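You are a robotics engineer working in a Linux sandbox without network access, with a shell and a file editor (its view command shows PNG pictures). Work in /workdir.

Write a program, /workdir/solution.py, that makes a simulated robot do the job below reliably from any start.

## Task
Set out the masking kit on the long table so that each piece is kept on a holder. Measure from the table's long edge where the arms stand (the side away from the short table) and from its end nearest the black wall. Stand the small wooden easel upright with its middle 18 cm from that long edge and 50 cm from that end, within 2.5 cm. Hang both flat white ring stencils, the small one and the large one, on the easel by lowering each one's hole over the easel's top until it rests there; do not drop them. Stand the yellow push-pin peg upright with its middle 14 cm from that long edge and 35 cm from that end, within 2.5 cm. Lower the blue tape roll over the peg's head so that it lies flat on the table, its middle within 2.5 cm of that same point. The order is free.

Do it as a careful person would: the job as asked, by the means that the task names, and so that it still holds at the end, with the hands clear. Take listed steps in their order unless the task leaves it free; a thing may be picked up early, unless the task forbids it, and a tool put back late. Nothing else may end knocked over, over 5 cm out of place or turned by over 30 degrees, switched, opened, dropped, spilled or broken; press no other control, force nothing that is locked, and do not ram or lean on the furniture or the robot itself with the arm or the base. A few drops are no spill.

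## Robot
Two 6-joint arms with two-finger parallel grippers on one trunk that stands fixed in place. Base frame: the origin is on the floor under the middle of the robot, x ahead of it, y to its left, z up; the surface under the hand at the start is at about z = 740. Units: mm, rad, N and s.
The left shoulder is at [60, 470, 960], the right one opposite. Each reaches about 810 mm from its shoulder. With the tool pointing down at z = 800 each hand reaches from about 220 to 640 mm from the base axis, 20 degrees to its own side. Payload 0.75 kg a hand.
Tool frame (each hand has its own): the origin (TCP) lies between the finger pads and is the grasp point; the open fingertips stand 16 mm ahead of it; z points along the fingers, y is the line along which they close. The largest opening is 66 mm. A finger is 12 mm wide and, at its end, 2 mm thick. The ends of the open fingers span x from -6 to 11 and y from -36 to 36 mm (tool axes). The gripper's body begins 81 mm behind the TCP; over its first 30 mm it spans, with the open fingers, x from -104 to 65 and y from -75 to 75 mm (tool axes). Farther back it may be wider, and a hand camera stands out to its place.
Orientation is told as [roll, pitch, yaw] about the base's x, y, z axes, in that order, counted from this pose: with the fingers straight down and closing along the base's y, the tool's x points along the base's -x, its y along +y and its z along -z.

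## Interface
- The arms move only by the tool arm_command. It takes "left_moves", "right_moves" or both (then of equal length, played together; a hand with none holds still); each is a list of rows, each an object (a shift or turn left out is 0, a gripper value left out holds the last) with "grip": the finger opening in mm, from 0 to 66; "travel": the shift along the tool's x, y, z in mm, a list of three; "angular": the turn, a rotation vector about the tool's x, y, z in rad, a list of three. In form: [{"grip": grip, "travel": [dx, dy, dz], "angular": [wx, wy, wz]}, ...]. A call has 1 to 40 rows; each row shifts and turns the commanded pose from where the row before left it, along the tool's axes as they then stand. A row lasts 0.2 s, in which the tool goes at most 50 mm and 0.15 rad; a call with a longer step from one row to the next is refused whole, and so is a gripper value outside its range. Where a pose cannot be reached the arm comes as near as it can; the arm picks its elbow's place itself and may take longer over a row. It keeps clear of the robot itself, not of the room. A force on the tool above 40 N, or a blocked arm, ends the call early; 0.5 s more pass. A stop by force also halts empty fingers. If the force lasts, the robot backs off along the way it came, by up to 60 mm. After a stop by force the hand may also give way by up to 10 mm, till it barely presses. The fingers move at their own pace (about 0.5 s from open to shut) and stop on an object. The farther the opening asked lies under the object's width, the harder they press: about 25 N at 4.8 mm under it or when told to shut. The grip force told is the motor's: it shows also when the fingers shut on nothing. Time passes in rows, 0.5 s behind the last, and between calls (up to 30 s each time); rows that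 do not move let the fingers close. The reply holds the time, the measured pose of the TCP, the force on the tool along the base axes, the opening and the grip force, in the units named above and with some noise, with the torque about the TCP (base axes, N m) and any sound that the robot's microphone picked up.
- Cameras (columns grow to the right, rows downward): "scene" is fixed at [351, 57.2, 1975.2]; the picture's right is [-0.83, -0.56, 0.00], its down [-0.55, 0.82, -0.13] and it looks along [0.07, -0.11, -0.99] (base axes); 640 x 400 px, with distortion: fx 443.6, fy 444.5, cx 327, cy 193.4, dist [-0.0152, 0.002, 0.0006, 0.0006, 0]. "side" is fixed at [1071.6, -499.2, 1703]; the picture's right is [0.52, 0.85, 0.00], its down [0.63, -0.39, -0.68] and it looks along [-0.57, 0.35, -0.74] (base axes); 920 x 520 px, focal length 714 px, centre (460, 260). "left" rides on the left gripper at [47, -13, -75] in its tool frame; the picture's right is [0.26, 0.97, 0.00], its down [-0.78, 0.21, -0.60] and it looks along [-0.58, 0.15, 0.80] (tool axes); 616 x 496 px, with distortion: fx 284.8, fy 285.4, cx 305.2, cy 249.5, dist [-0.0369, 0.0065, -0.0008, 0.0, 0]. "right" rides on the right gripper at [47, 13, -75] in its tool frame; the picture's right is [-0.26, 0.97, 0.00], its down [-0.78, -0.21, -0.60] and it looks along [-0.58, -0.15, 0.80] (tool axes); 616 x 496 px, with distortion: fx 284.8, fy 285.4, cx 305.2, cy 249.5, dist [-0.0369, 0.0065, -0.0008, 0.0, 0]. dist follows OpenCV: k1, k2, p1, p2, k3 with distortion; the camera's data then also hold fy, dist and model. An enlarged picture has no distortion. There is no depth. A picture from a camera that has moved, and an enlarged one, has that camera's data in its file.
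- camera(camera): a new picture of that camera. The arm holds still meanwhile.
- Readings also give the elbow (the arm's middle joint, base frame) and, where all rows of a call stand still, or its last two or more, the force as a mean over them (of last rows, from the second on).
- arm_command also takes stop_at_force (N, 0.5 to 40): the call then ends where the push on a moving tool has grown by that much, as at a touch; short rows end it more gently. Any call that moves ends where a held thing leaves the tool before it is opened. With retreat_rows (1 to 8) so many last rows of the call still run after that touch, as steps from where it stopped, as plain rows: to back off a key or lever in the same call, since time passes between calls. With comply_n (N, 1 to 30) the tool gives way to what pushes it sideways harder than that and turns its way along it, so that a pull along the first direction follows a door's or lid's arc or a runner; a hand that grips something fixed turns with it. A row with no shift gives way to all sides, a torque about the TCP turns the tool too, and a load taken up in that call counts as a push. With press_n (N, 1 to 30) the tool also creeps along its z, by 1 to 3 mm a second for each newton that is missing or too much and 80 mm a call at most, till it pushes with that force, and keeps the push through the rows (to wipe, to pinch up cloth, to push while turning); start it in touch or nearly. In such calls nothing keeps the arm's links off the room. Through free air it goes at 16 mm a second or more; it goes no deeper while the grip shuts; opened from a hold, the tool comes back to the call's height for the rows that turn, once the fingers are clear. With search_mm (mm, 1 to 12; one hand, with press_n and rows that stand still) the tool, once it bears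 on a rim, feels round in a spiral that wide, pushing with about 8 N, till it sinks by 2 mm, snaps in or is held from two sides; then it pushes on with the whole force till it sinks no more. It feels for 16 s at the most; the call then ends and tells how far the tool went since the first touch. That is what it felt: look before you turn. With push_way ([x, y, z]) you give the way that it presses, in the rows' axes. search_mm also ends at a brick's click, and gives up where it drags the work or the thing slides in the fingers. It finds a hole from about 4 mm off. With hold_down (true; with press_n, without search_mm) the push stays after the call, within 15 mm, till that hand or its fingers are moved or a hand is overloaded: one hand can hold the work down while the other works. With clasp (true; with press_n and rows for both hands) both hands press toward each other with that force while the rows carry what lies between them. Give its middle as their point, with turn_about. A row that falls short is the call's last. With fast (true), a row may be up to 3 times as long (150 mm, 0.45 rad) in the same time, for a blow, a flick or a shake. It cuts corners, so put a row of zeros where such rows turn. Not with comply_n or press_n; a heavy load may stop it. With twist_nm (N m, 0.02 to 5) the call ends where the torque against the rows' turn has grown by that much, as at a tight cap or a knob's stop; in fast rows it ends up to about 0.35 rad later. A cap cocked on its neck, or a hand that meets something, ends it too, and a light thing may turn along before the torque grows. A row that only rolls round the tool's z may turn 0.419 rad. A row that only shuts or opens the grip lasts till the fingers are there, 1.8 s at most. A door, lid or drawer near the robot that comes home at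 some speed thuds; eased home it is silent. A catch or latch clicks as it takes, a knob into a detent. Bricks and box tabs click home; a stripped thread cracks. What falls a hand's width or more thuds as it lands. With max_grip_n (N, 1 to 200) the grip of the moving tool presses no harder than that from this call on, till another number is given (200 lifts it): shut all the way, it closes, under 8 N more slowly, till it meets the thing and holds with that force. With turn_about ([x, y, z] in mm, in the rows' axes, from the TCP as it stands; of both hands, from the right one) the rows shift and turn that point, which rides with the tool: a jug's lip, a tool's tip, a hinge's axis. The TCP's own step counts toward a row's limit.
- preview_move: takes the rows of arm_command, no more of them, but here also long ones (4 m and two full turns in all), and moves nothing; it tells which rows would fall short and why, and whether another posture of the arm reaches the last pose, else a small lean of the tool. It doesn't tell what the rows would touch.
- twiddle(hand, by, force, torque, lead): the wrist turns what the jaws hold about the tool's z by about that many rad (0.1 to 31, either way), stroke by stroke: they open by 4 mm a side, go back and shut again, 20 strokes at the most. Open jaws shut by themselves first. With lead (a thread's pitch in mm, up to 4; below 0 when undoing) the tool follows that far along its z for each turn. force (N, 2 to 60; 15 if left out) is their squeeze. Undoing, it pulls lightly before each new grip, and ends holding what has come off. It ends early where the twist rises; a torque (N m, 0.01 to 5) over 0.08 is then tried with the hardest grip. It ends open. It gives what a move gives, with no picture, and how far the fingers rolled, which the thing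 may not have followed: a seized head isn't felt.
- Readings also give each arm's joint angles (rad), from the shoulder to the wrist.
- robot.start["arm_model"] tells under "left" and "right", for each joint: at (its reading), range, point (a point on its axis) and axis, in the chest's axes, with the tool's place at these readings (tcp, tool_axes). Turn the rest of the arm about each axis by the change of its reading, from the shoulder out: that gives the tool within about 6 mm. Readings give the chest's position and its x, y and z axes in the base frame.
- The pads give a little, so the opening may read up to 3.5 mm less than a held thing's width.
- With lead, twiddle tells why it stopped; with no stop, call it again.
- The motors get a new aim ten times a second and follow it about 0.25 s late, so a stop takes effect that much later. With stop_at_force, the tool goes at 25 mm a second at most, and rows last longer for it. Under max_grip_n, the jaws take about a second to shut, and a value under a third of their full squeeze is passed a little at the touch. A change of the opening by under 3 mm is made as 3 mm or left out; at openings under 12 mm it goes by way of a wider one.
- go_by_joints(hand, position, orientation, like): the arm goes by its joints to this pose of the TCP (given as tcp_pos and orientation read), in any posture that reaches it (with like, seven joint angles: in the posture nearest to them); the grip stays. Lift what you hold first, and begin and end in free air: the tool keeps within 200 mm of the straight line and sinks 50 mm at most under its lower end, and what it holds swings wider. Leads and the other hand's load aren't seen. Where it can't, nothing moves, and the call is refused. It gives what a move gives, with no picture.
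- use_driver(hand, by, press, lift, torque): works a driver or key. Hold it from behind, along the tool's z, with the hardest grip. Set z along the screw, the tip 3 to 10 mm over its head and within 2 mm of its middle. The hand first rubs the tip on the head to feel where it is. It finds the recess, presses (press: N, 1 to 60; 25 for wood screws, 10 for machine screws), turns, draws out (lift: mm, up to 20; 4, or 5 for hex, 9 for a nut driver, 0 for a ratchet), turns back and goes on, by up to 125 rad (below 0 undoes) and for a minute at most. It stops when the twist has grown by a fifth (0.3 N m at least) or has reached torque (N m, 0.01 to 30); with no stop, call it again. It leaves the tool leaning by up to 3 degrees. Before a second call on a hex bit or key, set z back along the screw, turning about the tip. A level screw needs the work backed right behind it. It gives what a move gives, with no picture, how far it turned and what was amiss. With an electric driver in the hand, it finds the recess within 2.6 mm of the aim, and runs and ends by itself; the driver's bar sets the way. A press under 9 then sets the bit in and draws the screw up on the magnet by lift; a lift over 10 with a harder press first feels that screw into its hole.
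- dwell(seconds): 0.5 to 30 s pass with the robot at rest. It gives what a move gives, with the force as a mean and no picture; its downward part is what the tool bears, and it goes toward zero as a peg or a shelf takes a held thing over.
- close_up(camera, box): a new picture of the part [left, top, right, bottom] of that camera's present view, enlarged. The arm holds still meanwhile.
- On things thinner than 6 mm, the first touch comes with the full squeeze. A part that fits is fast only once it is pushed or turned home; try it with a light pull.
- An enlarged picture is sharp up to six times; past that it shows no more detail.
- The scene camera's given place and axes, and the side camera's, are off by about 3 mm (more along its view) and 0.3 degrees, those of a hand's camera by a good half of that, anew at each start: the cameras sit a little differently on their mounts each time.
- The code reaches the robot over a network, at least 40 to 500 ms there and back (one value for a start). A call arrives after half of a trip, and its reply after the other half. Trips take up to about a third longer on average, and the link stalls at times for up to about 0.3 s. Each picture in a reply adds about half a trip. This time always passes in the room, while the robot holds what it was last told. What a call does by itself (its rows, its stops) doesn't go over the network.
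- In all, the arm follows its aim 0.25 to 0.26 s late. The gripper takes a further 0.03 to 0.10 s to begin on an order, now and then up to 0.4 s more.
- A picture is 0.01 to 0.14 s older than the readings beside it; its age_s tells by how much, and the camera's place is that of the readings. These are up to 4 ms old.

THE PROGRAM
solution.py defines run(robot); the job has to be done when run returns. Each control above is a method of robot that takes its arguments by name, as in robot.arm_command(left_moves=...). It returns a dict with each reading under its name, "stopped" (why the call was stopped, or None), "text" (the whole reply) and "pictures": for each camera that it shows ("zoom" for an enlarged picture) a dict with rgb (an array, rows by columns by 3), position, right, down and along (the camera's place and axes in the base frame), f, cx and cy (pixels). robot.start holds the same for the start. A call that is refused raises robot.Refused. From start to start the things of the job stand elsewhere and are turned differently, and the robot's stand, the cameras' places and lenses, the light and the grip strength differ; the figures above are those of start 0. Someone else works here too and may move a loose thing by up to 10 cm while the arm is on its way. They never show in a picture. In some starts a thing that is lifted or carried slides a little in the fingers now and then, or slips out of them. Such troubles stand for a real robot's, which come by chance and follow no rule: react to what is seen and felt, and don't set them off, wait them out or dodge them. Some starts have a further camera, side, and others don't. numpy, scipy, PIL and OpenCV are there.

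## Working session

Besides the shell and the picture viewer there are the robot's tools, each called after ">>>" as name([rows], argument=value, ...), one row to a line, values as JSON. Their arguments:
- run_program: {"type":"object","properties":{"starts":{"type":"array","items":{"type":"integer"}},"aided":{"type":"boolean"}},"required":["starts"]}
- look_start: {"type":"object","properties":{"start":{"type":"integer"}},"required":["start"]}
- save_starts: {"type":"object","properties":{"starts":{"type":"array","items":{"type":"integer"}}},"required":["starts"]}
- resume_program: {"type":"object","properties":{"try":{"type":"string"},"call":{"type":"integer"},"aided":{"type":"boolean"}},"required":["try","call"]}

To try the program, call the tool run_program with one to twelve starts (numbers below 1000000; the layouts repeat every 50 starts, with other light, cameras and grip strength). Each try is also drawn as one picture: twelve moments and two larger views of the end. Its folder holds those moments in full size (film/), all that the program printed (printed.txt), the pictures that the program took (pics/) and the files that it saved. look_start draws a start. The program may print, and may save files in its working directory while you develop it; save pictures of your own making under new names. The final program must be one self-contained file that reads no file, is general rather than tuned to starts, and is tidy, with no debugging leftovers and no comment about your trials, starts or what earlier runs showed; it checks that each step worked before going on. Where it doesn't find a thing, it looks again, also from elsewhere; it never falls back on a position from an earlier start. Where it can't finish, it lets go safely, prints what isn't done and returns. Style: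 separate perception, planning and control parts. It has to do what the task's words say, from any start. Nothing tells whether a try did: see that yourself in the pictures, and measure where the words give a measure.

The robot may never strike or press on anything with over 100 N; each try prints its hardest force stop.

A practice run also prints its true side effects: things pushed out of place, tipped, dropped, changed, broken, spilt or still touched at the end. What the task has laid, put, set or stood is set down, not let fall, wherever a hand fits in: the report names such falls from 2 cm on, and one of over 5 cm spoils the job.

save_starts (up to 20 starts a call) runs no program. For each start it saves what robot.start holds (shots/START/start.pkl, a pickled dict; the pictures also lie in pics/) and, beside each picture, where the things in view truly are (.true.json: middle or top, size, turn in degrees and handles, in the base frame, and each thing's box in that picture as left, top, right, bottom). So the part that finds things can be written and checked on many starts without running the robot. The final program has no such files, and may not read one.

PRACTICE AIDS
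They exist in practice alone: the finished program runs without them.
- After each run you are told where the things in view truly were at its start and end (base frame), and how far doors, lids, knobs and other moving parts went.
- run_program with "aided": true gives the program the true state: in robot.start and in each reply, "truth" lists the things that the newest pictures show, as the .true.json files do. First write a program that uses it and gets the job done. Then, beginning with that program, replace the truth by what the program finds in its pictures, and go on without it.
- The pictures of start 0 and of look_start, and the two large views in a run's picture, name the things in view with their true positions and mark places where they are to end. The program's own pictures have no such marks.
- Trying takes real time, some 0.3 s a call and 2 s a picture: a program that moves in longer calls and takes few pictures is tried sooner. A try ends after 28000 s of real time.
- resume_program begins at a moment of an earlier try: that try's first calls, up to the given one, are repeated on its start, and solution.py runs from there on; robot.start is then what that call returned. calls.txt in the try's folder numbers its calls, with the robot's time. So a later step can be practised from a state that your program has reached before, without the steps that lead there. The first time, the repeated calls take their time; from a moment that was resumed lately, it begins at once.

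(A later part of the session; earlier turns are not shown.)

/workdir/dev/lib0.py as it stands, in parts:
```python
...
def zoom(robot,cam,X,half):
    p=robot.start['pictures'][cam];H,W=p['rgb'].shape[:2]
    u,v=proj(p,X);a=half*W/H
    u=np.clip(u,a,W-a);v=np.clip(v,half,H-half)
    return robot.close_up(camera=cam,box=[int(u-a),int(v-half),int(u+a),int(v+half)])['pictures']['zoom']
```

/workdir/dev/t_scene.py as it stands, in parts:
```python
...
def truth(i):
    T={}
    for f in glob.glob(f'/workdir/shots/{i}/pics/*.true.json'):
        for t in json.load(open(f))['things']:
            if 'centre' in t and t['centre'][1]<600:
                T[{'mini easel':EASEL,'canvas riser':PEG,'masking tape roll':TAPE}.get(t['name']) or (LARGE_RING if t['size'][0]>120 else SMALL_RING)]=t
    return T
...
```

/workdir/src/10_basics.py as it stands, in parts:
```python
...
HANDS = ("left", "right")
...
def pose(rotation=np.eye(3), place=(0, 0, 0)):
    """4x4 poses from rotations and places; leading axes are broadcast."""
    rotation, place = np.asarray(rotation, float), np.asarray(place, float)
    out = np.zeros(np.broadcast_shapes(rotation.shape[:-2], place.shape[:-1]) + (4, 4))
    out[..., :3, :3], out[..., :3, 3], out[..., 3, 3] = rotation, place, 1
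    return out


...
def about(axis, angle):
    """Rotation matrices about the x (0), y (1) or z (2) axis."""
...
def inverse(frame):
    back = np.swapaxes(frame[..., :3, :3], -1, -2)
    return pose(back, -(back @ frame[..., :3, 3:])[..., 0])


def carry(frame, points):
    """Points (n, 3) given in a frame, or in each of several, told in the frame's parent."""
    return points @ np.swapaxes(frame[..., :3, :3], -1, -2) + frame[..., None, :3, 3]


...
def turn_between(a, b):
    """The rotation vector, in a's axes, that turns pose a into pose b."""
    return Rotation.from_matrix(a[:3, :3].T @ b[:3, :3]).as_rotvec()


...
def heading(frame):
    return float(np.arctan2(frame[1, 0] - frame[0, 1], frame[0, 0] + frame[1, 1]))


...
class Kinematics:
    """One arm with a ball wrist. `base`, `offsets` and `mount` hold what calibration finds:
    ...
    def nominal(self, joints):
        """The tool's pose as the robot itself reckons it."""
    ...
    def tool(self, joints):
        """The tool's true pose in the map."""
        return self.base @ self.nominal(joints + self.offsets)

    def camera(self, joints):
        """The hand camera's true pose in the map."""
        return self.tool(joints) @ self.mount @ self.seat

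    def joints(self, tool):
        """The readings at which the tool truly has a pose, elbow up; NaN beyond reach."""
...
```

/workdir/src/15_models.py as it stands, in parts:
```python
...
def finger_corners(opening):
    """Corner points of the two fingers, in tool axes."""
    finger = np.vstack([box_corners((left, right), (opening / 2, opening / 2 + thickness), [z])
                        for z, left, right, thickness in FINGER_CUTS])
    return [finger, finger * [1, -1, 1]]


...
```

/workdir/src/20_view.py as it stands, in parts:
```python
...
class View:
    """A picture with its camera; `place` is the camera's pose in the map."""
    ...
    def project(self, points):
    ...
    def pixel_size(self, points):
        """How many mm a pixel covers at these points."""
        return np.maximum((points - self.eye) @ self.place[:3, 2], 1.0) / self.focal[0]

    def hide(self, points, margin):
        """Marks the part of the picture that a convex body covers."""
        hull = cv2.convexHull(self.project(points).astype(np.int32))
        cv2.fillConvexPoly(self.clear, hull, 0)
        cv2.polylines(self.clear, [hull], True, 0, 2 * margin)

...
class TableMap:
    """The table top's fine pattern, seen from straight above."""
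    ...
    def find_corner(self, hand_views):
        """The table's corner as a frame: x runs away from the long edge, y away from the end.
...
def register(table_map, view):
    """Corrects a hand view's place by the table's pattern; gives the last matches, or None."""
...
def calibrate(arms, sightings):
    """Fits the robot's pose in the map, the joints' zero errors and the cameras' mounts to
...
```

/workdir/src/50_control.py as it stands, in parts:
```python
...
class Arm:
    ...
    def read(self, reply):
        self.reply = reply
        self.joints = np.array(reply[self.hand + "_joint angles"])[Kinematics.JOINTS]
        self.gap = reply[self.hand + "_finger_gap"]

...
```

View /workdir/start0/pics/000_side.png

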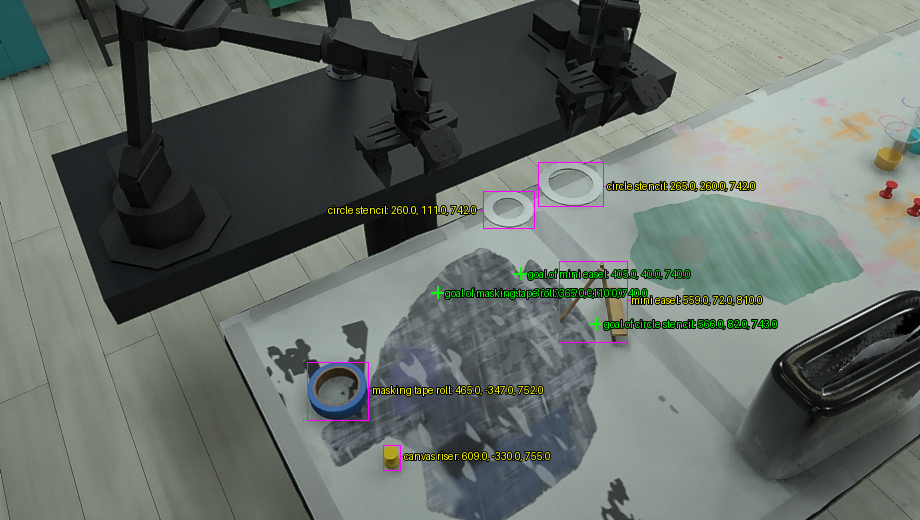

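View /workdir/start0/pics/000_scene.png

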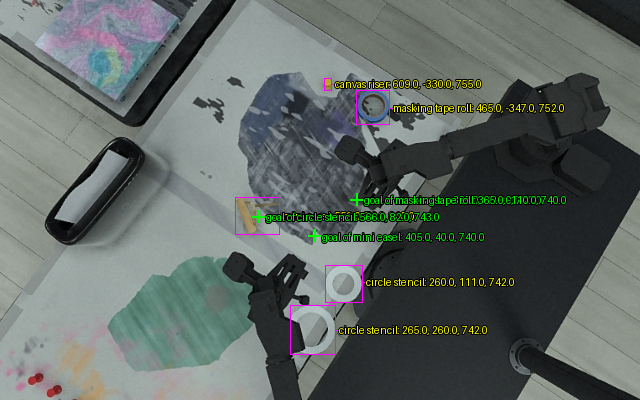

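```bash
cd /workdir; cat shots/0/pics/000_scene.true.json | head -c 5000; ls shots/0/pics; ls runs/006_start1; cat runs/006_start1/log.txt | head -60
```

```text
{"time_s": 0.0, "things": [{"name": "mini easel", "centre": [559.0, 72.0, 810.0], "size": [100.0, 104.0, 144.0], "yaw": 147.0, "tilt": 0, "foot_top_z": [739.0, 882.0], "box": [235, 197, 279, 234]}, {"name": "long table far end", "top": [605.0, 5.0, 740.0], "size": [840.0, 660.0], "yaw": -90.0}, {"name": "circle stencil", "centre": [260.0, 111.0, 742.0], "size": [102.0, 97.0, 4.0], "yaw": 180.0, "tilt": 0, "foot_top_z": [740.0, 744.0], "box": [325, 265, 362, 302]}, {"name": "circle stencil", "centre": [265.0, 260.0, 742.0], "size": [132.0, 126.0, 4.0], "yaw": 180.0, "tilt": 0, "foot_top_z": [740.0, 744.0], "box": [290, 305, 335, 354]}, {"name": "canvas riser", "centre": [609.0, -330.0, 755.0], "size": [24.0, 24.0, 30.0], "yaw": 159.0, "tilt": 0, "foot_top_z": [740.0, 770.0], "box": [324, 78, 331, 90]}, {"name": "masking tape roll", "centre": [465.0, -347.0, 752.0], "size": [92.0, 88.0, 24.0], "yaw": 90.0, "tilt": 0, "foot_top_z": [740.0, 764.0], "box": [356, 90, 389, 124]}]}000_left.json
000_left.png
000_left.true.json
000_right.json
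000_right.png
000_right.true.json
000_scene.json
000_scene.png
000_scene.true.json
000_side.json
000_side.png
000_side.true.json
calls.txt
film
film.png
log.txt
out.pkl
pics
printed.txt
solution.py
park left 1.5 [ 3.9 17.1  6.9  0.  -6.5 -0. ] [ 1.4  0.  -7.1] None
park right 4.7 [ 2.  13.3  8.7  3.  -6.6 -2. ] [ 1.1  0.5 -6.5] None
time: 4.7
left_tcp_pos: [220.6, 719.0, 1022.2]
left_orientation: [0.0, 0.017, 1.0]
left_wrist_force: [6.8, 10.5, 3.5]
left_torque: [-0.33, 0.22, 0.02]
left_finger_gap: 65.9
left_grip_force: 0.1
left_joint angles: [-0.998, -0.185, 0.0, 1.902, 0.0, 1.442, 0.002]
left_elbow: [62.1, 473.1, 1266.1]
right_tcp_pos: [220.9, -719.5, 1023.3]
right_orientation: [0.003, 0.016, -0.998]
right_wrist_force: [8.9, -11.4, 5.9]
right_torque: [0.33, 0.26, 0.0]
right_finger_gap: 65.9
right_grip_force: 0.0
right_joint angles: [-1.0, -0.185, 0.0, 1.899, 0.003, 1.443, -0.002]
right_elbow: [62.0, -472.8, 1266.0]
chest position: [-0.0, 0.3, 960.2]
chest axes: [[1.0, 0.0, 0.0], [0.0, 1.0, 0.0], [0.0, 0.0, 1.0]]
go left 9.8 [-2.5  3.9 11.1  3.  -6.7  2. ] [-1.6  1.4 -4.6] None
go left 14.6 [-0.8  7.5  9.   2.  -1.3  1. ] [-2.   1.4 -6.7] None
 settle left 16.0 [ 0.2  7.5  2.   2.  -8.3 -4. ] [ 0.5 -0.8 -4. ] None
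 settle left 17.0 [ 0.2  7.5 -3.  -0.   5.7  5. ] [-0.4  0.2 -3. ] None
 settle left 18.0 [ 0.2  3.5 -3.  -0.   5.7  1. ] [-0.3  0.1 -1. ] None
 settle left 18.9 [  0.2  -3.5   8.    3.   -4.3 -13. ] [-1.4  0.2 -0.7] None
 down left 20.9 [  0.2 -16.    7.    2.   -4.8 -13. ] [-0.6 -0.1  5.9] None
 up left 22.9 [ 0.2  0.5  2.  -2.  -2.3 -2. ] [ 0.   0.3 -0.8] None
go left 26.8 [  1.6 -14.2   8.2  -5.   -6.7   3. ] [-0.8  0.2  6.2] None
 settle left 28.3 [  1.6  -1.2   0.2   5.   -1.7 -12. ] [-0.9 -1.4  0.9] None
 settle left 29.3 [ 1.6  1.8 -5.8 -3.   5.3  7. ] [-0.1 -0.8  0.7] None
 settle left 30.3 [ -0.4   1.8  10.2  -5.  -10.7  -5. ] [ 0.1  1.1 -4. ] None
 settle left 31.4 [-0.4  1.8 -3.8  9.   7.3  0. ] [-0.9 -0.5 -0.4] None
 down left 33.2 [-0.4 -2.4 -4.4  5.   5.   3. ] [ 0.  -0.5  2.6] None
 up left 35.1 [-0.4  8.8 -3.8  7.   9.3  0. ] [-1.  -0.  -4.9] None
go left 45.1 [-5.1 -2.4 -2.1  7.   0.4 -1. ] [1.4 0.6 2. ] None
go left 48.2 [ 0.6 11.2 -5.8  7.   0.7  2. ] [-0.4 -2.  -3.1] None
 settle left 49.6 [ 0.6  3.2  1.2 -2.   2.7  0. ] [-0.5  0.8 -1.6] None
 settle left 50.6 [ 0.6 -0.8  1.2 -2.   2.7  0. ] [-0.5  0.8  0. ] None
 settle left 50.6 [ 0.6 -0.8  1.2 -2.   2.7  0. ] [-0.5  0.8  0. ] None
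 settle left 50.6 [ 0.6 -0.8  1.2 -2.   2.7  0. ] [-0.5  0.8  0. ] None
 down left 52.7 [  0.6 -16.2   2.7  -3.   -1.4  -0. ] [0.4 0.1 6.1] None
 up left 54.8 [-1.4 -7.8  1.2 -3.   0.7 -1. ] [0.7 1.  2.9] None
go left 60.5 [-0.8 -7.2 -1.9 -2.  10.2  2. ] [-0.7  1.   3.4] None
park left 63.9 [ 0.9 15.1  8.9  2.  -4.5 -0. ] [ 0.4 -0.6 -7.1] None
go right 66.6 [-1.1  8.8  7.  -3.  -1.5  3. ] [-1.2 -1.8 -5.2] None
go right 71.4 [ 0.2 11.6  6.4 -3.  -1.8  3. ] [-1.2 -1.3 -7.8] None
 settle right 72.7 [ 3.2 10.6  2.4  3.  -3.8 -2. ] [-1.3  1.6 -5.9] None
 settle right 73.7 [ 1.2  1.6 -0.6 -0.  -0.8  0. ] [-0.1  0.6 -0.5] None
 settle right 73.7 [ 1.2  1.6 -0.6 -0.  -0.8  0. ] [-0.1  0.6 -0.5] None
 settle right 73.7 [ 1.2  1.6 -0.6 -0.  -0.8  0. ] [-0.1  0.6 -0.5] None
 down right 75.7 [-3.8 -4.  -6.6  3.   5.8 -6. ] [ 1.7 -0.6  3.9] None
 up right 77.7 [-3.8 -0.4  6.4  2.  -1.8 -7. ] [-0.4 -2.1 -1.9] None
go right 81.5 [-3.6 -6.7  0.6 -0.   3.4  2. ] [ 1.  -2.1  3.5] None
 settle right 82.9 [ 0.4 -1.7 -4.4  2.  -0.6 -4. ] [0.5 1.1 2.9] None
 settle right 83.9 [ 0.4 -1.7  7.6  7.  -7.6 -4. ] [-1.1  0.5 -1.2] None
 settle right 84.9 [  0.4   0.3  -1.4 -10.    4.4   2. ] [ 0.4 -1.1 -0.1] None
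 settle right 85.9 [ 0.4  3.3 -6.4  5.   4.4  2. ] [-0.   1.2  0.1] None
 down right 87.6 [ 0.4  1.1 -3.9  7.   6.   2. ] [-0.7  0.8  0.2] None
```

```bash
cd /workdir; cat > dev/t_cal.py <<'EOF'
import sys,pickle,json,time,glob
exec(''.join(open(f'/workdir/src/{n}.py').read() for n in ('10_basics','15_models','20_view','30_things')))
np.set_printoptions(suppress=True,linewidth=200,precision=1)
class A: pass
for run in ('006_start1','006_start7'):
    o=pickle.load(open(f'/workdir/runs/{run}/out.pkl','rb'))
    t0=time.time()
    tm=TableMap([View(p) for p in o['map']]);print('map',time.time()-t0)
    cv2.imwrite(f'/workdir/viz/map_{run}.png',np.clip(128+tm.pattern*800,0,255).astype(np.uint8))
    arms={}
    for h in HANDS:
        a=A();a.kin=Kinematics(o['start'],h);arms[h]=a
    S=[];V=[]
    for h,j,r,p in o['shots']:
        t0=time.time()
        a=arms[h];v=View(p)
        print('seat',h,(inverse(a.kin.nominal(j))@v.place)[:3,3],a.kin.seat[:3,3],turn_between(inverse(a.kin.nominal(j))@v.place,a.kin.seat)*1000)
        v.place=a.kin.camera(j)
        for f in finger_corners(r[h+'_finger_gap']): v.hide(carry(a.kin.tool(j),f),6)
        m=register(tm,v)
        print(h,None if m is None else len(m[0]),v.eye-a.kin.camera(j)[:3,3],np.degrees(turn_between(a.kin.camera(j),v.place)),round(time.time()-t0,1))
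        if m is not None: S.append((a,j,m));V.append(v)
    t0=time.time()
    print(np.round(calibrate(list(arms.values()),S),2).tolist(),time.time()-t0)
    for h,a in arms.items(): print(h,np.degrees(a.kin.offsets),a.kin.mount[:3,3])
    print(a.kin.base[:3,3])
    t0=time.time()
    try: c=tm.find_corner(V);print(c[:3,3],np.degrees(heading(c)),time.time()-t0)
    except Setback as e: print(e)
    i=int(run.split('start')[1])
    for t in json.load(open(glob.glob(f'/workdir/shots/{i}/pics/*scene.true.json')[0]))['things']:
        if 'top' in t: print(t['top'][0]-380,t['top'][1]-465)
EOF
python dev/t_cal.py
```

```text
map 1.0749766826629639
seat left [ 46.4 -13.9 -75.8] [ 47.1 -13.4 -75.9] [ 1.2  0.5 -0.6]
left 58 [-10.6  13.8   0.3] [ 0.4 -0.8  1.4] 0.6
seat left [ 46.8 -11.6 -75.8] [ 47.1 -13.4 -75.9] [ 1.  -2.6 -1.6]
left 61 [-7.2 13.1  0.1] [ 0.3 -1.1  1.2] 0.5
seat left [ 47.6 -12.2 -74.7] [ 47.1 -13.4 -75.9] [-0.3 -1.9 -0.1]
left 85 [-7.2 10.2 -0.1] [-0.  -1.4  1.1] 0.6
seat left [ 47.4 -13.5 -75.8] [ 47.1 -13.4 -75.9] [-1.4  0.1  0.6]
left 77 [-10.8  12.9  -1.5] [ 0.1 -0.8  1.6] 0.5
seat left [ 47.4 -12.8 -75.6] [ 47.1 -13.4 -75.9] [-1.9 -1.6 -1.6]
left 48 [-11.9  14.2   0.8] [ 0.6 -0.5  1.5] 0.5
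seat left [ 47.6 -12.2 -75. ] [ 47.1 -13.4 -75.9] [ 0.4 -3.3  1.3]
left 44 [-7.1 10.1 -0.6] [-0.6 -0.9  1.3] 0.4
seat right [ 47.1  13.1 -74.4] [ 47.1  12.8 -74.5] [-0.1 -0.5  2.8]
right 65 [-9.  16.9  0.6] [-0.4 -1.8  5.2] 0.5
seat right [ 46.   12.2 -74.3] [ 47.1  12.8 -74.5] [-2.9 -3.4  2.5]
right 76 [-14.   11.3   0.5] [-1.4 -3.4  4.2] 0.7
seat right [ 47.5  11.5 -74.9] [ 47.1  12.8 -74.5] [-2.4 -2.6  2.8]
right 102 [-9.4  5.   1.4] [ 0.  -4.6  4. ] 0.6
seat right [ 47.   13.  -74.5] [ 47.1  12.8 -74.5] [ 0.8 -0.1 -2.1]
right 70 [-4.7 11.2  6.1] [ 1.8 -2.5  4.8] 0.6
seat right [ 47.3  12.6 -74.6] [ 47.1  12.8 -74.5] [ 0.7 -2.   1.8]
right 65 [-7.9 16.   2.8] [ 0.6 -1.5  5.2] 0.5
seat right [ 46.8  12.6 -75.2] [ 47.1  12.8 -74.5] [-1.  -1.7 -1.8]
right 66 [-8.2  3.6  2.8] [ 1.  -4.   4.6] 0.5
[0.67, 0.4, 0.19, 0.5, 0.46, 0.6, 0.17, 0.3, 0.73, 0.19, 0.22, 0.45] 0.6409084796905518
left [-0.8 -0.3  1.3  0.6 -0.9 -2.2] [1.7 0.2 1.8]
right [ 0.1  0.4 -1.   1.  -0.   4.6] [-2.6  0.4  0.9]
[-10.1  19.7   2.3]
[ 139.4 -492.   740. ] 0.22918311805233904 6.32440710067749
325.0 -460.0
map 0.5570142269134521
seat left [ 46.3 -12.6 -76.1] [ 46.4 -12.5 -76.2] [1.3 1.3 0.3]
left 72 [-0.3  0.7 -4.3] [-0.6  0.9  5. ] 0.4
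seat left [ 47.9 -11.6 -75.6] [ 46.4 -12.5 -76.2] [3.5 0.5 1.3]
left 79 [ 0.8 -6.6 -1.4] [ 3.  -2.5  3.2] 0.4
seat left [ 49.1 -12.1 -76.5] [ 46.4 -12.5 -76.2] [-1.9 -3.5 -1.4]
left 88 [ -4.1 -12.9  -2.1] [ 0.7 -4.5  2.7] 0.5
seat left [ 46.9 -13.  -76.5] [ 46.4 -12.5 -76.2] [ 0.2 -1.9  1.1]
left 84 [-5.8 -3.4 -9.5] [-4.  -1.9  2.4] 0.4
seat left [ 46.5 -11.8 -76.3] [ 46.4 -12.5 -76.2] [-1.1 -0.3  0.2]
left 57 [-2.   1.  -7.6] [-2.7  1.   4.2] 0.4
seat left [ 47.4 -13.5 -75.2] [ 46.4 -12.5 -76.2] [ 3.9 -2.2 -0. ]
left 48 [ -3.  -12.4  -6.5] [-1.4 -4.4  3.1] 0.4
seat right [ 47.2  13.5 -74.3] [ 47.8  12.8 -74.8] [-1.4 -0.6 -0.1]
right 62 [-1.5 -5.6  1.8] [ 1.4  1.8 -1.9] 0.5
seat right [ 46.6  12.4 -74.8] [ 47.8  12.8 -74.8] [ 2.  -1.3 -0.1]
right 51 [ 0.2 -0.6  1.5] [ 0.1  2.8 -1. ] 0.5
seat right [ 46.8  12.4 -75.6] [ 47.8  12.8 -74.8] [ 0.7 -1.6  0.5]
right 86 [-0.6 -0.5  0.3] [-1.2  2.2 -1.4] 0.5
seat right [ 47.   12.1 -74.5] [ 47.8  12.8 -74.8] [ 1.6  1.7 -0. ]
right 57 [-2.4 -6.7  0.8] [ 0.1  0.6 -2.6] 0.3
seat right [ 48.   12.8 -74.3] [ 47.8  12.8 -74.8] [-2.  -0.5  2.4]
right 58 [-1.  -7.6  2.8] [ 1.3  1.4 -2.4] 0.3
seat right [ 46.7  11.7 -75.3] [ 47.8  12.8 -74.8] [ 2.7 -1.  -0.6]
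right 54 [-3.2 -0.6 -2.6] [-1.5  1.3 -2. ] 0.3
[1.11, 0.48, 1.27, 0.32, 0.52, 0.77, 0.17, 0.29, 0.45, 0.57, 0.49, 0.29] 1.03578782081604
left [ 1.2 -0.   0.4 -3.6  0.3 -0.7] [0.2 0.6 5.6]
right [-0.2  0.1 -0.5  0.5  2.  -3.2] [-1.2 -1.   1.6]
[3.1 4.  0.3]
[ 142.3 -460.4  740. ] -0.34377467707848464 4.814197301864624
325.0 -460.0
```

View /workdir/viz/map_006_start1.png

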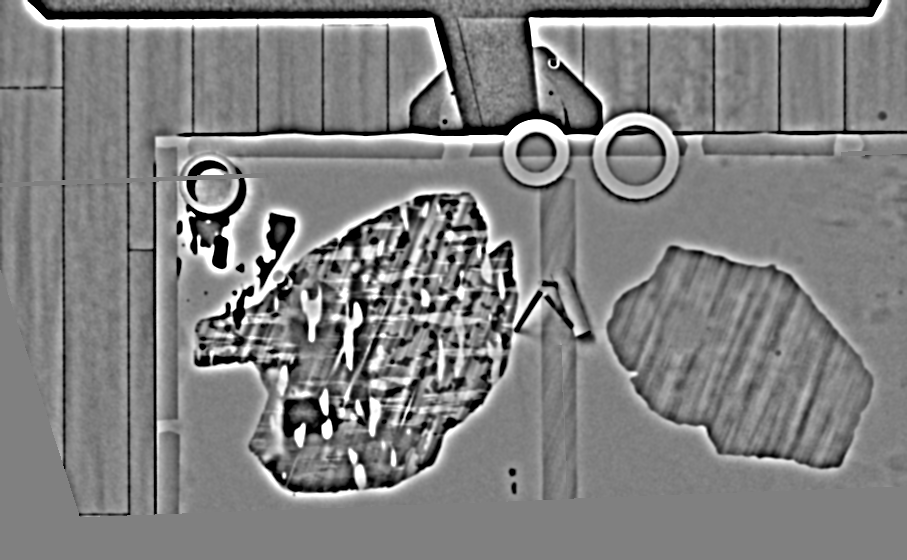

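```bash
cd /workdir; cat > dev/t_seat.py <<'EOF'
import sys,pickle,json,time,glob
exec(''.join(open(f'/workdir/src/{n}.py').read() for n in ('10_basics','15_models','20_view','30_things')))
np.set_printoptions(suppress=True,linewidth=200,precision=1)
def rp(r,h): return pose(Rotation.from_euler('xyz',r[h+'_orientation']).as_matrix()@about(1,np.pi),r[h+'_tcp_pos'])
for run in ('006_start1','006_start7'):
    o=pickle.load(open(f'/workdir/runs/{run}/out.pkl','rb'))
    K={h:Kinematics(o['start'],h) for h in HANDS}
    for h in HANDS: print(K[h].shoulder,K[h].upper,K[h].crook,K[h].fore,K[h].hand)
    for h,j,r,p in o['shots']:
        k=K[h];T=rp(r,h);v=View(p);s=inverse(T)@v.place
        print(h,s[:3,3],turn_between(s,k.seat)*1000,(k.joints(T)-j)*1000,r['chest position'],p['age_s'] if 'age_s' in p else '')
print(p.keys(),r)
EOF
python dev/t_seat.py
```

```text
[ 60.  470.3 960.2] 305.8485899862154 0.1959663412135561 300.0184494326967 199.75329784511695
[  60.  -469.7  960.2] 305.86666952481664 0.19592750537050488 299.999816654836 199.80813296760468
left [ 46.5 -13.5 -75.8] [ 0.1 -0.7 -1.5] [ 0.6 -0.3  0.4  1.3 -1.6  0.1] [-0.0, 0.3, 960.2] 0.034
left [ 46.8 -11.6 -75.8] [ 2.7 -1.4 -3.4] [ 0.2  0.4 -0.4 -2.   0.5  3.4] [-0.0, 0.3, 960.2] 0.044
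left [ 47.6 -11.5 -75.4] [-1.9 -1.7 -3.4] [-0.9  1.9 -1.4  0.2  1.9  1.9] [-0.0, 0.3, 960.2] 0.046
left [ 47.7 -13.2 -75.8] [-0.6  0.6 -2. ] [-0.5  0.3 -0.7  0.6 -1.   1.7] [-0.0, 0.3, 960.2] 0.051
left [ 47.3 -12.5 -76.1] [-1.   1.1 -2.4] [ 0.6  1.1  0.1 -0.3  0.7  2.9] [-0.0, 0.3, 960.2] 0.037
left [ 47.9 -12.3 -75.7] [-1.8 -2.7 -0.2] [ 0.3  1.4 -0.1 -1.6  0.7  3.1] [-0.0, 0.3, 960.2] 0.03
right [ 47.   13.3 -74.7] [-0.8 -1.3  2.2] [-0.1 -0.1  1.  -1.2 -1.3  0.4] [-0.0, 0.3, 960.2] 0.043
right [ 45.3  11.9 -74.4] [-2.2 -3.6  5. ] [-1.5  0.   0.3  0.   1.1  0.6] [-0.0, 0.3, 960.2] 0.036
right [ 47.6  11.6 -74.8] [-2.5 -3.   2.4] [ 0.1 -0.7  1.3  0.6 -0.8 -0.4] [-0.0, 0.3, 960.2] 0.021
right [ 47.7  13.  -74.7] [-0.2  0.1  0.7] [-1.  -1.1  2.5 -1.2 -3.   1.5] [-0.0, 0.3, 960.2] 0.034
right [ 47.4  12.8 -74.5] [-2.6 -0.3  2.4] [-0.1 -1.7  1.4 -1.5 -3.1 -0.3] [-0.0, 0.3, 960.2] 0.038
right [ 47.3  12.3 -74.8] [-0.7 -2.  -0.7] [-1.1 -1.9  2.   0.3 -0.4 -0.1] [-0.0, 0.3, 960.2] 0.028
[ 60.  469.9 959.9] 305.8033501735181 0.19597839334889103 300.04286360376807 199.81533975148156
[  60.  -470.1  959.9] 305.8975789793981 0.1958832160515819 300.000283331596 199.7136199661906
left [ 46.  -12.4 -76. ] [ 0.3  0.6 -1.4] [-0.  -1.7  1.7  1.3 -1.5  0.5] [0.0, -0.1, 959.9] 0.026
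left [ 47.7 -11.2 -76. ] [ 3.   0.8 -2. ] [-0.6  0.6  0.7  1.2  0.3  1.7] [0.0, -0.1, 959.9] 0.024
left [ 48.2 -11.6 -75.9] [ 0.2 -1.6 -2.2] [-1.3 -0.8 -1.   0.4 -0.5  0.4] [0.0, -0.1, 959.9] 0.026
left [ 46.6 -13.  -76.1] [-0.5 -1.  -1.8] [ 0.7 -1.4  1.1 -1.  -0.5  3.8] [0.0, -0.1, 959.9] 0.023
left [ 46.8 -11.9 -76. ] [-0.3  1.4 -1. ] [-0.8  0.6 -1.8  0.1  2.2  1.1] [0.0, -0.1, 959.9] 0.031
left [ 47.9 -13.4 -75.4] [ 0.8 -2.5 -0.7] [-0.4 -0.1  0.4 -1.7  2.7  1.5] [0.0, -0.1, 959.9] 0.03
right [ 47.4  13.  -74.2] [-1.8 -1.1  1.2] [ 1.1  0.4 -0.9  0.2  0.   2.3] [0.0, -0.1, 959.9] 0.027
right [ 46.7  12.6 -74.5] [-0.4 -4.   0.4] [-0.4 -0.7 -0.2  2.4 -1.4  0.3] [0.0, -0.1, 959.9] 0.031
right [ 46.5  12.4 -75. ] [ 0.9 -2.9  0.9] [-0.1 -1.2 -0.1  0.9  0.6  0.4] [0.0, -0.1, 959.9] 0.032
right [ 47.3  12.1 -74.9] [-0.3  0.7  0.5] [-0.1  0.4  0.1 -1.9  0.4  1.3] [0.0, -0.1, 959.9] 0.033
right [ 48.   12.6 -74.4] [-2.2 -1.2  2.9] [ 0.4  0.2  0.  -0.2 -0.2  1.3] [0.0, -0.1, 959.9] 0.031
right [ 46.7  11.9 -75.3] [ 0.9 -1.1 -1.3] [ 0.3 -0.  -0.7  0.   2.7 -0.2] [0.0, -0.1, 959.9] 0.036
dict_keys(['position', 'right', 'down', 'along', 'f', 'cx', 'cy', 'fy', 'dist', 'model', 'age_s', 'rgb']) {'stopped': None, 'text': "time: 107.3\nleft_tcp_pos: [216.7, 717.7, 1025.5]\nleft_orientation: [0.0, 0.017, 1.005]\nleft_wrist_force: [2.1, 1.8, -1.6]\nleft_torque: [0.0, -0.01, 0.03]\nleft_finger_gap: 66.0\nleft_grip_force: 0.1\nleft_joint angles: [-1.007, -0.197, 0.0, 1.904, 0.0, 1.454, -0.003]\nleft_elbow: [59.9, 470.1, 1266.1]\nright_tcp_pos: [519.6, -260.9, 940.1]\nright_orientation: [0.235, 0.468, -2.215]\nright_wrist_force: [18.2, 8.9, 0.2]\nright_torque: [-0.15, 0.38, 0.03]\nright_finger_gap: 66.0\nright_grip_force: 0.0\nright_joint angles: [0.424, 0.25, 0.0, 1.742, 0.012, 0.628, 2.688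]\nright_elbow: [180.1, -416.1, 1236.0]\nright joints allow a turn about the tool's z of: [0.349, -5.76]\nchest position: [0.0, -0.1, 959.9]\nchest axes: [[1.0, 0.0, 0.0], [0.0, 1.0, 0.0], [0.0, 0.0, 1.0]]", 'time': 107.3, 'left_tcp_pos': [216.7, 717.7, 1025.5], 'left_orientation': [0.0, 0.017, 1.005], 'left_wrist_force': [2.1, 1.8, -1.6], 'left_torque': [0.0, -0.01, 0.03], 'left_finger_gap': 66.0, 'left_grip_force': 0.1, 'left_joint angles': [-1.007, -0.197, 0.0, 1.904, 0.0, 1.454, -0.003], 'left_elbow': [59.9, 470.1, 1266.1], 'right_tcp_pos': [519.6, -260.9, 940.1], 'right_orientation': [0.235, 0.468, -2.215], 'right_wrist_force': [18.2, 8.9, 0.2], 'right_torque': [-0.15, 0.38, 0.03], 'right_finger_gap': 66.0, 'right_grip_force': 0.0, 'right_joint angles': [0.424, 0.25, 0.0, 1.742, 0.012, 0.628, 2.688], 'right_elbow': [180.1, -416.1, 1236.0], "right joints allow a turn about the tool's z of": [0.349, -5.76], 'chest position': [0.0, -0.1, 959.9], 'chest axes': [[1.0, 0.0, 0.0], [0.0, 1.0, 0.0], [0.0, 0.0, 1.0]]}
```

```bash
cd /workdir; cat > dev/t_crop.py <<'EOF'
import sys,pickle,json,time,glob
exec(open('/workdir/dev/t_scene.py').read().split("if __name__")[0])
rows=[]
for sh,half in ((PEG,28),(EASEL,100)):
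    tiles=[]
    for run in ('004_start0','004_start1','004_start2','006_start7'):
        o=pickle.load(open(f'/workdir/runs/{run}/out.pkl','rb'));T=truth(int(run.split('start')[1]))
        c=np.array(T[sh]['centre'],float);cand=[]
        for h,j,r,p in o['shots']:
            v=View(p);u=v.project(c[None])[0];s=v.pixel_size(c[None])[0]
            if s>0.05 and 60<u[0]<556 and 50<u[1]<250: cand.append((s,u,p))
        cand.sort(key=lambda x:x[0])
        for s,u,p in cand[:1]:
            k=300/(2*half*1.5/s);M=np.array([[k,0,150-k*u[0]],[0,k,150-k*u[1]]])
            tiles.append(cv2.warpAffine(np.asarray(p['rgb'],np.uint8),M,(300,300),flags=cv2.INTER_CUBIC))
    while len(tiles)<4: tiles.append(np.zeros((300,300,3),np.uint8))
    rows.append(np.hstack(tiles))
cv2.imwrite('/workdir/viz/a.png',np.vstack(rows)[...,::-1])
EOF
python dev/t_crop.py; ls runs/003_start0/pics runs/005_start2/pics | head -60
```

```text
runs/003_start0/pics:
000_left.json
000_left.png
000_right.json
000_right.png
000_scene.json
000_scene.png
000_side.json
000_side.png
001_zoom.json
001_zoom.png
002_zoom.json
002_zoom.png
003_zoom.json
003_zoom.png
004_zoom.json
004_zoom.png
005_zoom.json
005_zoom.png
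006_zoom.json
006_zoom.png
007_zoom.json
007_zoom.png
008_zoom.json
008_zoom.png
009_zoom.json
009_zoom.png
010_zoom.json
010_zoom.png

runs/005_start2/pics:
000_left.json
000_left.png
000_right.json
000_right.png
000_scene.json
000_scene.png
000_side.json
000_side.png
005_zoom.json
005_zoom.png
006_left.json
006_left.png
008_zoom.json
008_zoom.png
010_left.json
010_left.png
012_zoom.json
012_zoom.png
013_left.json
013_left.png
```

View /workdir/viz/a.png

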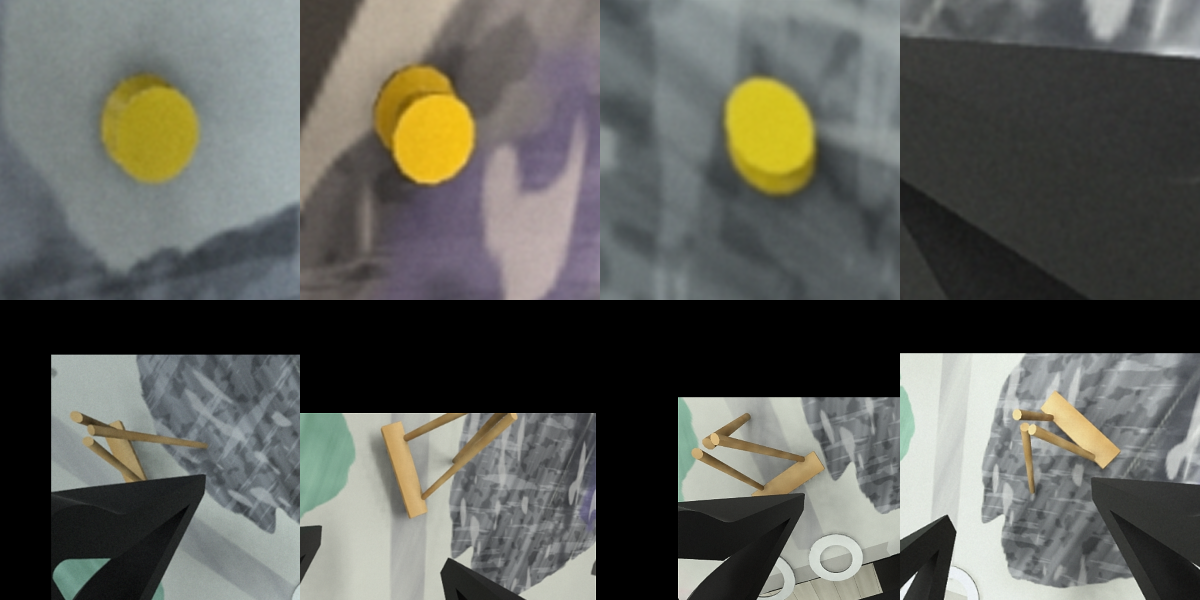

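```bash
cd /workdir; python - <<'EOF'
import cv2,glob,numpy as np
fs=sorted(glob.glob('runs/003_start0/pics/*zoom.png'))
t=[cv2.resize(cv2.imread(f),(400,280),interpolation=cv2.INTER_AREA) for f in fs]
print([cv2.imread(f).shape for f in fs])
while len(t)%4: t.append(t[0]*0)
cv2.imwrite('viz/a.png',np.vstack([np.hstack(t[i:i+4]) for i in range(0,len(t),4)]))
EOF
```

```text
[(520, 920, 3), (520, 920, 3), (520, 920, 3), (520, 920, 3), (520, 920, 3), (397, 640, 3), (397, 640, 3), (397, 640, 3), (397, 640, 3), (397, 640, 3)]
```

View /workdir/viz/a.png

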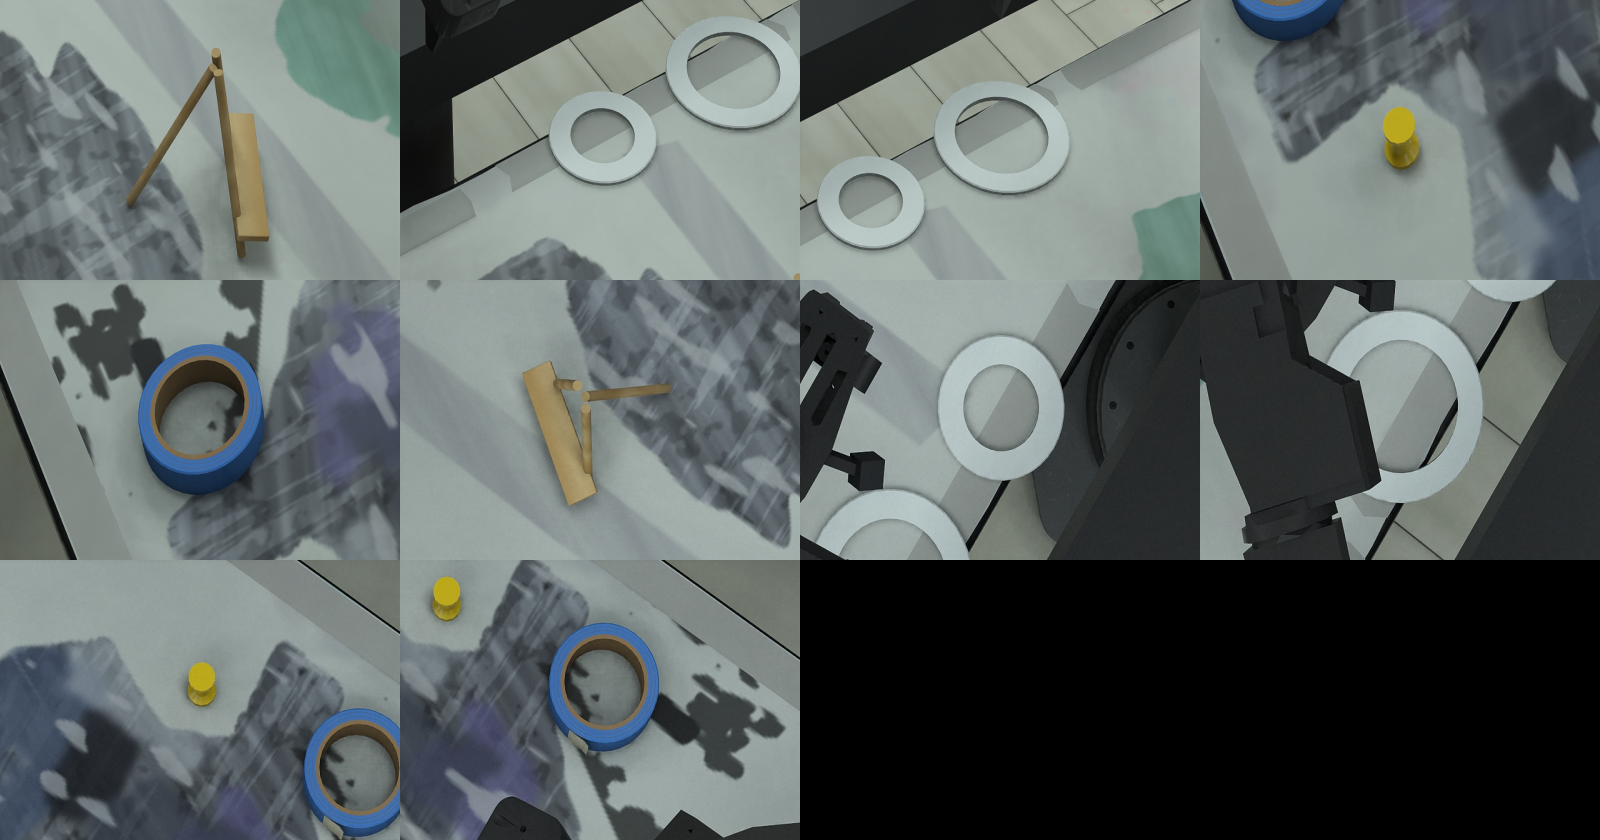

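```bash
cd /workdir; python - <<'EOF'
import cv2,glob,numpy as np,json
a=cv2.imread('runs/003_start0/pics/004_zoom.png')[170:330,380:540]
b=cv2.imread('runs/003_start0/pics/009_zoom.png')[120:240,263:383]
print(json.load(open('runs/003_start0/pics/004_zoom.json')))
cv2.imwrite('viz/a.png',np.hstack([cv2.resize(x,(640,640),interpolation=cv2.INTER_CUBIC) for x in (a,b)]))
EOF
```

```text
{'position': [1071.6, -499.2, 1703.0], 'right': [0.5248, 0.8512, 0.0], 'down': [0.6278, -0.387, -0.6754], 'along': [-0.5749, 0.3544, -0.7375], 'f': 3439.4, 'cx': 792.2, 'cy': -693.3, 'age_s': 0.122}
```

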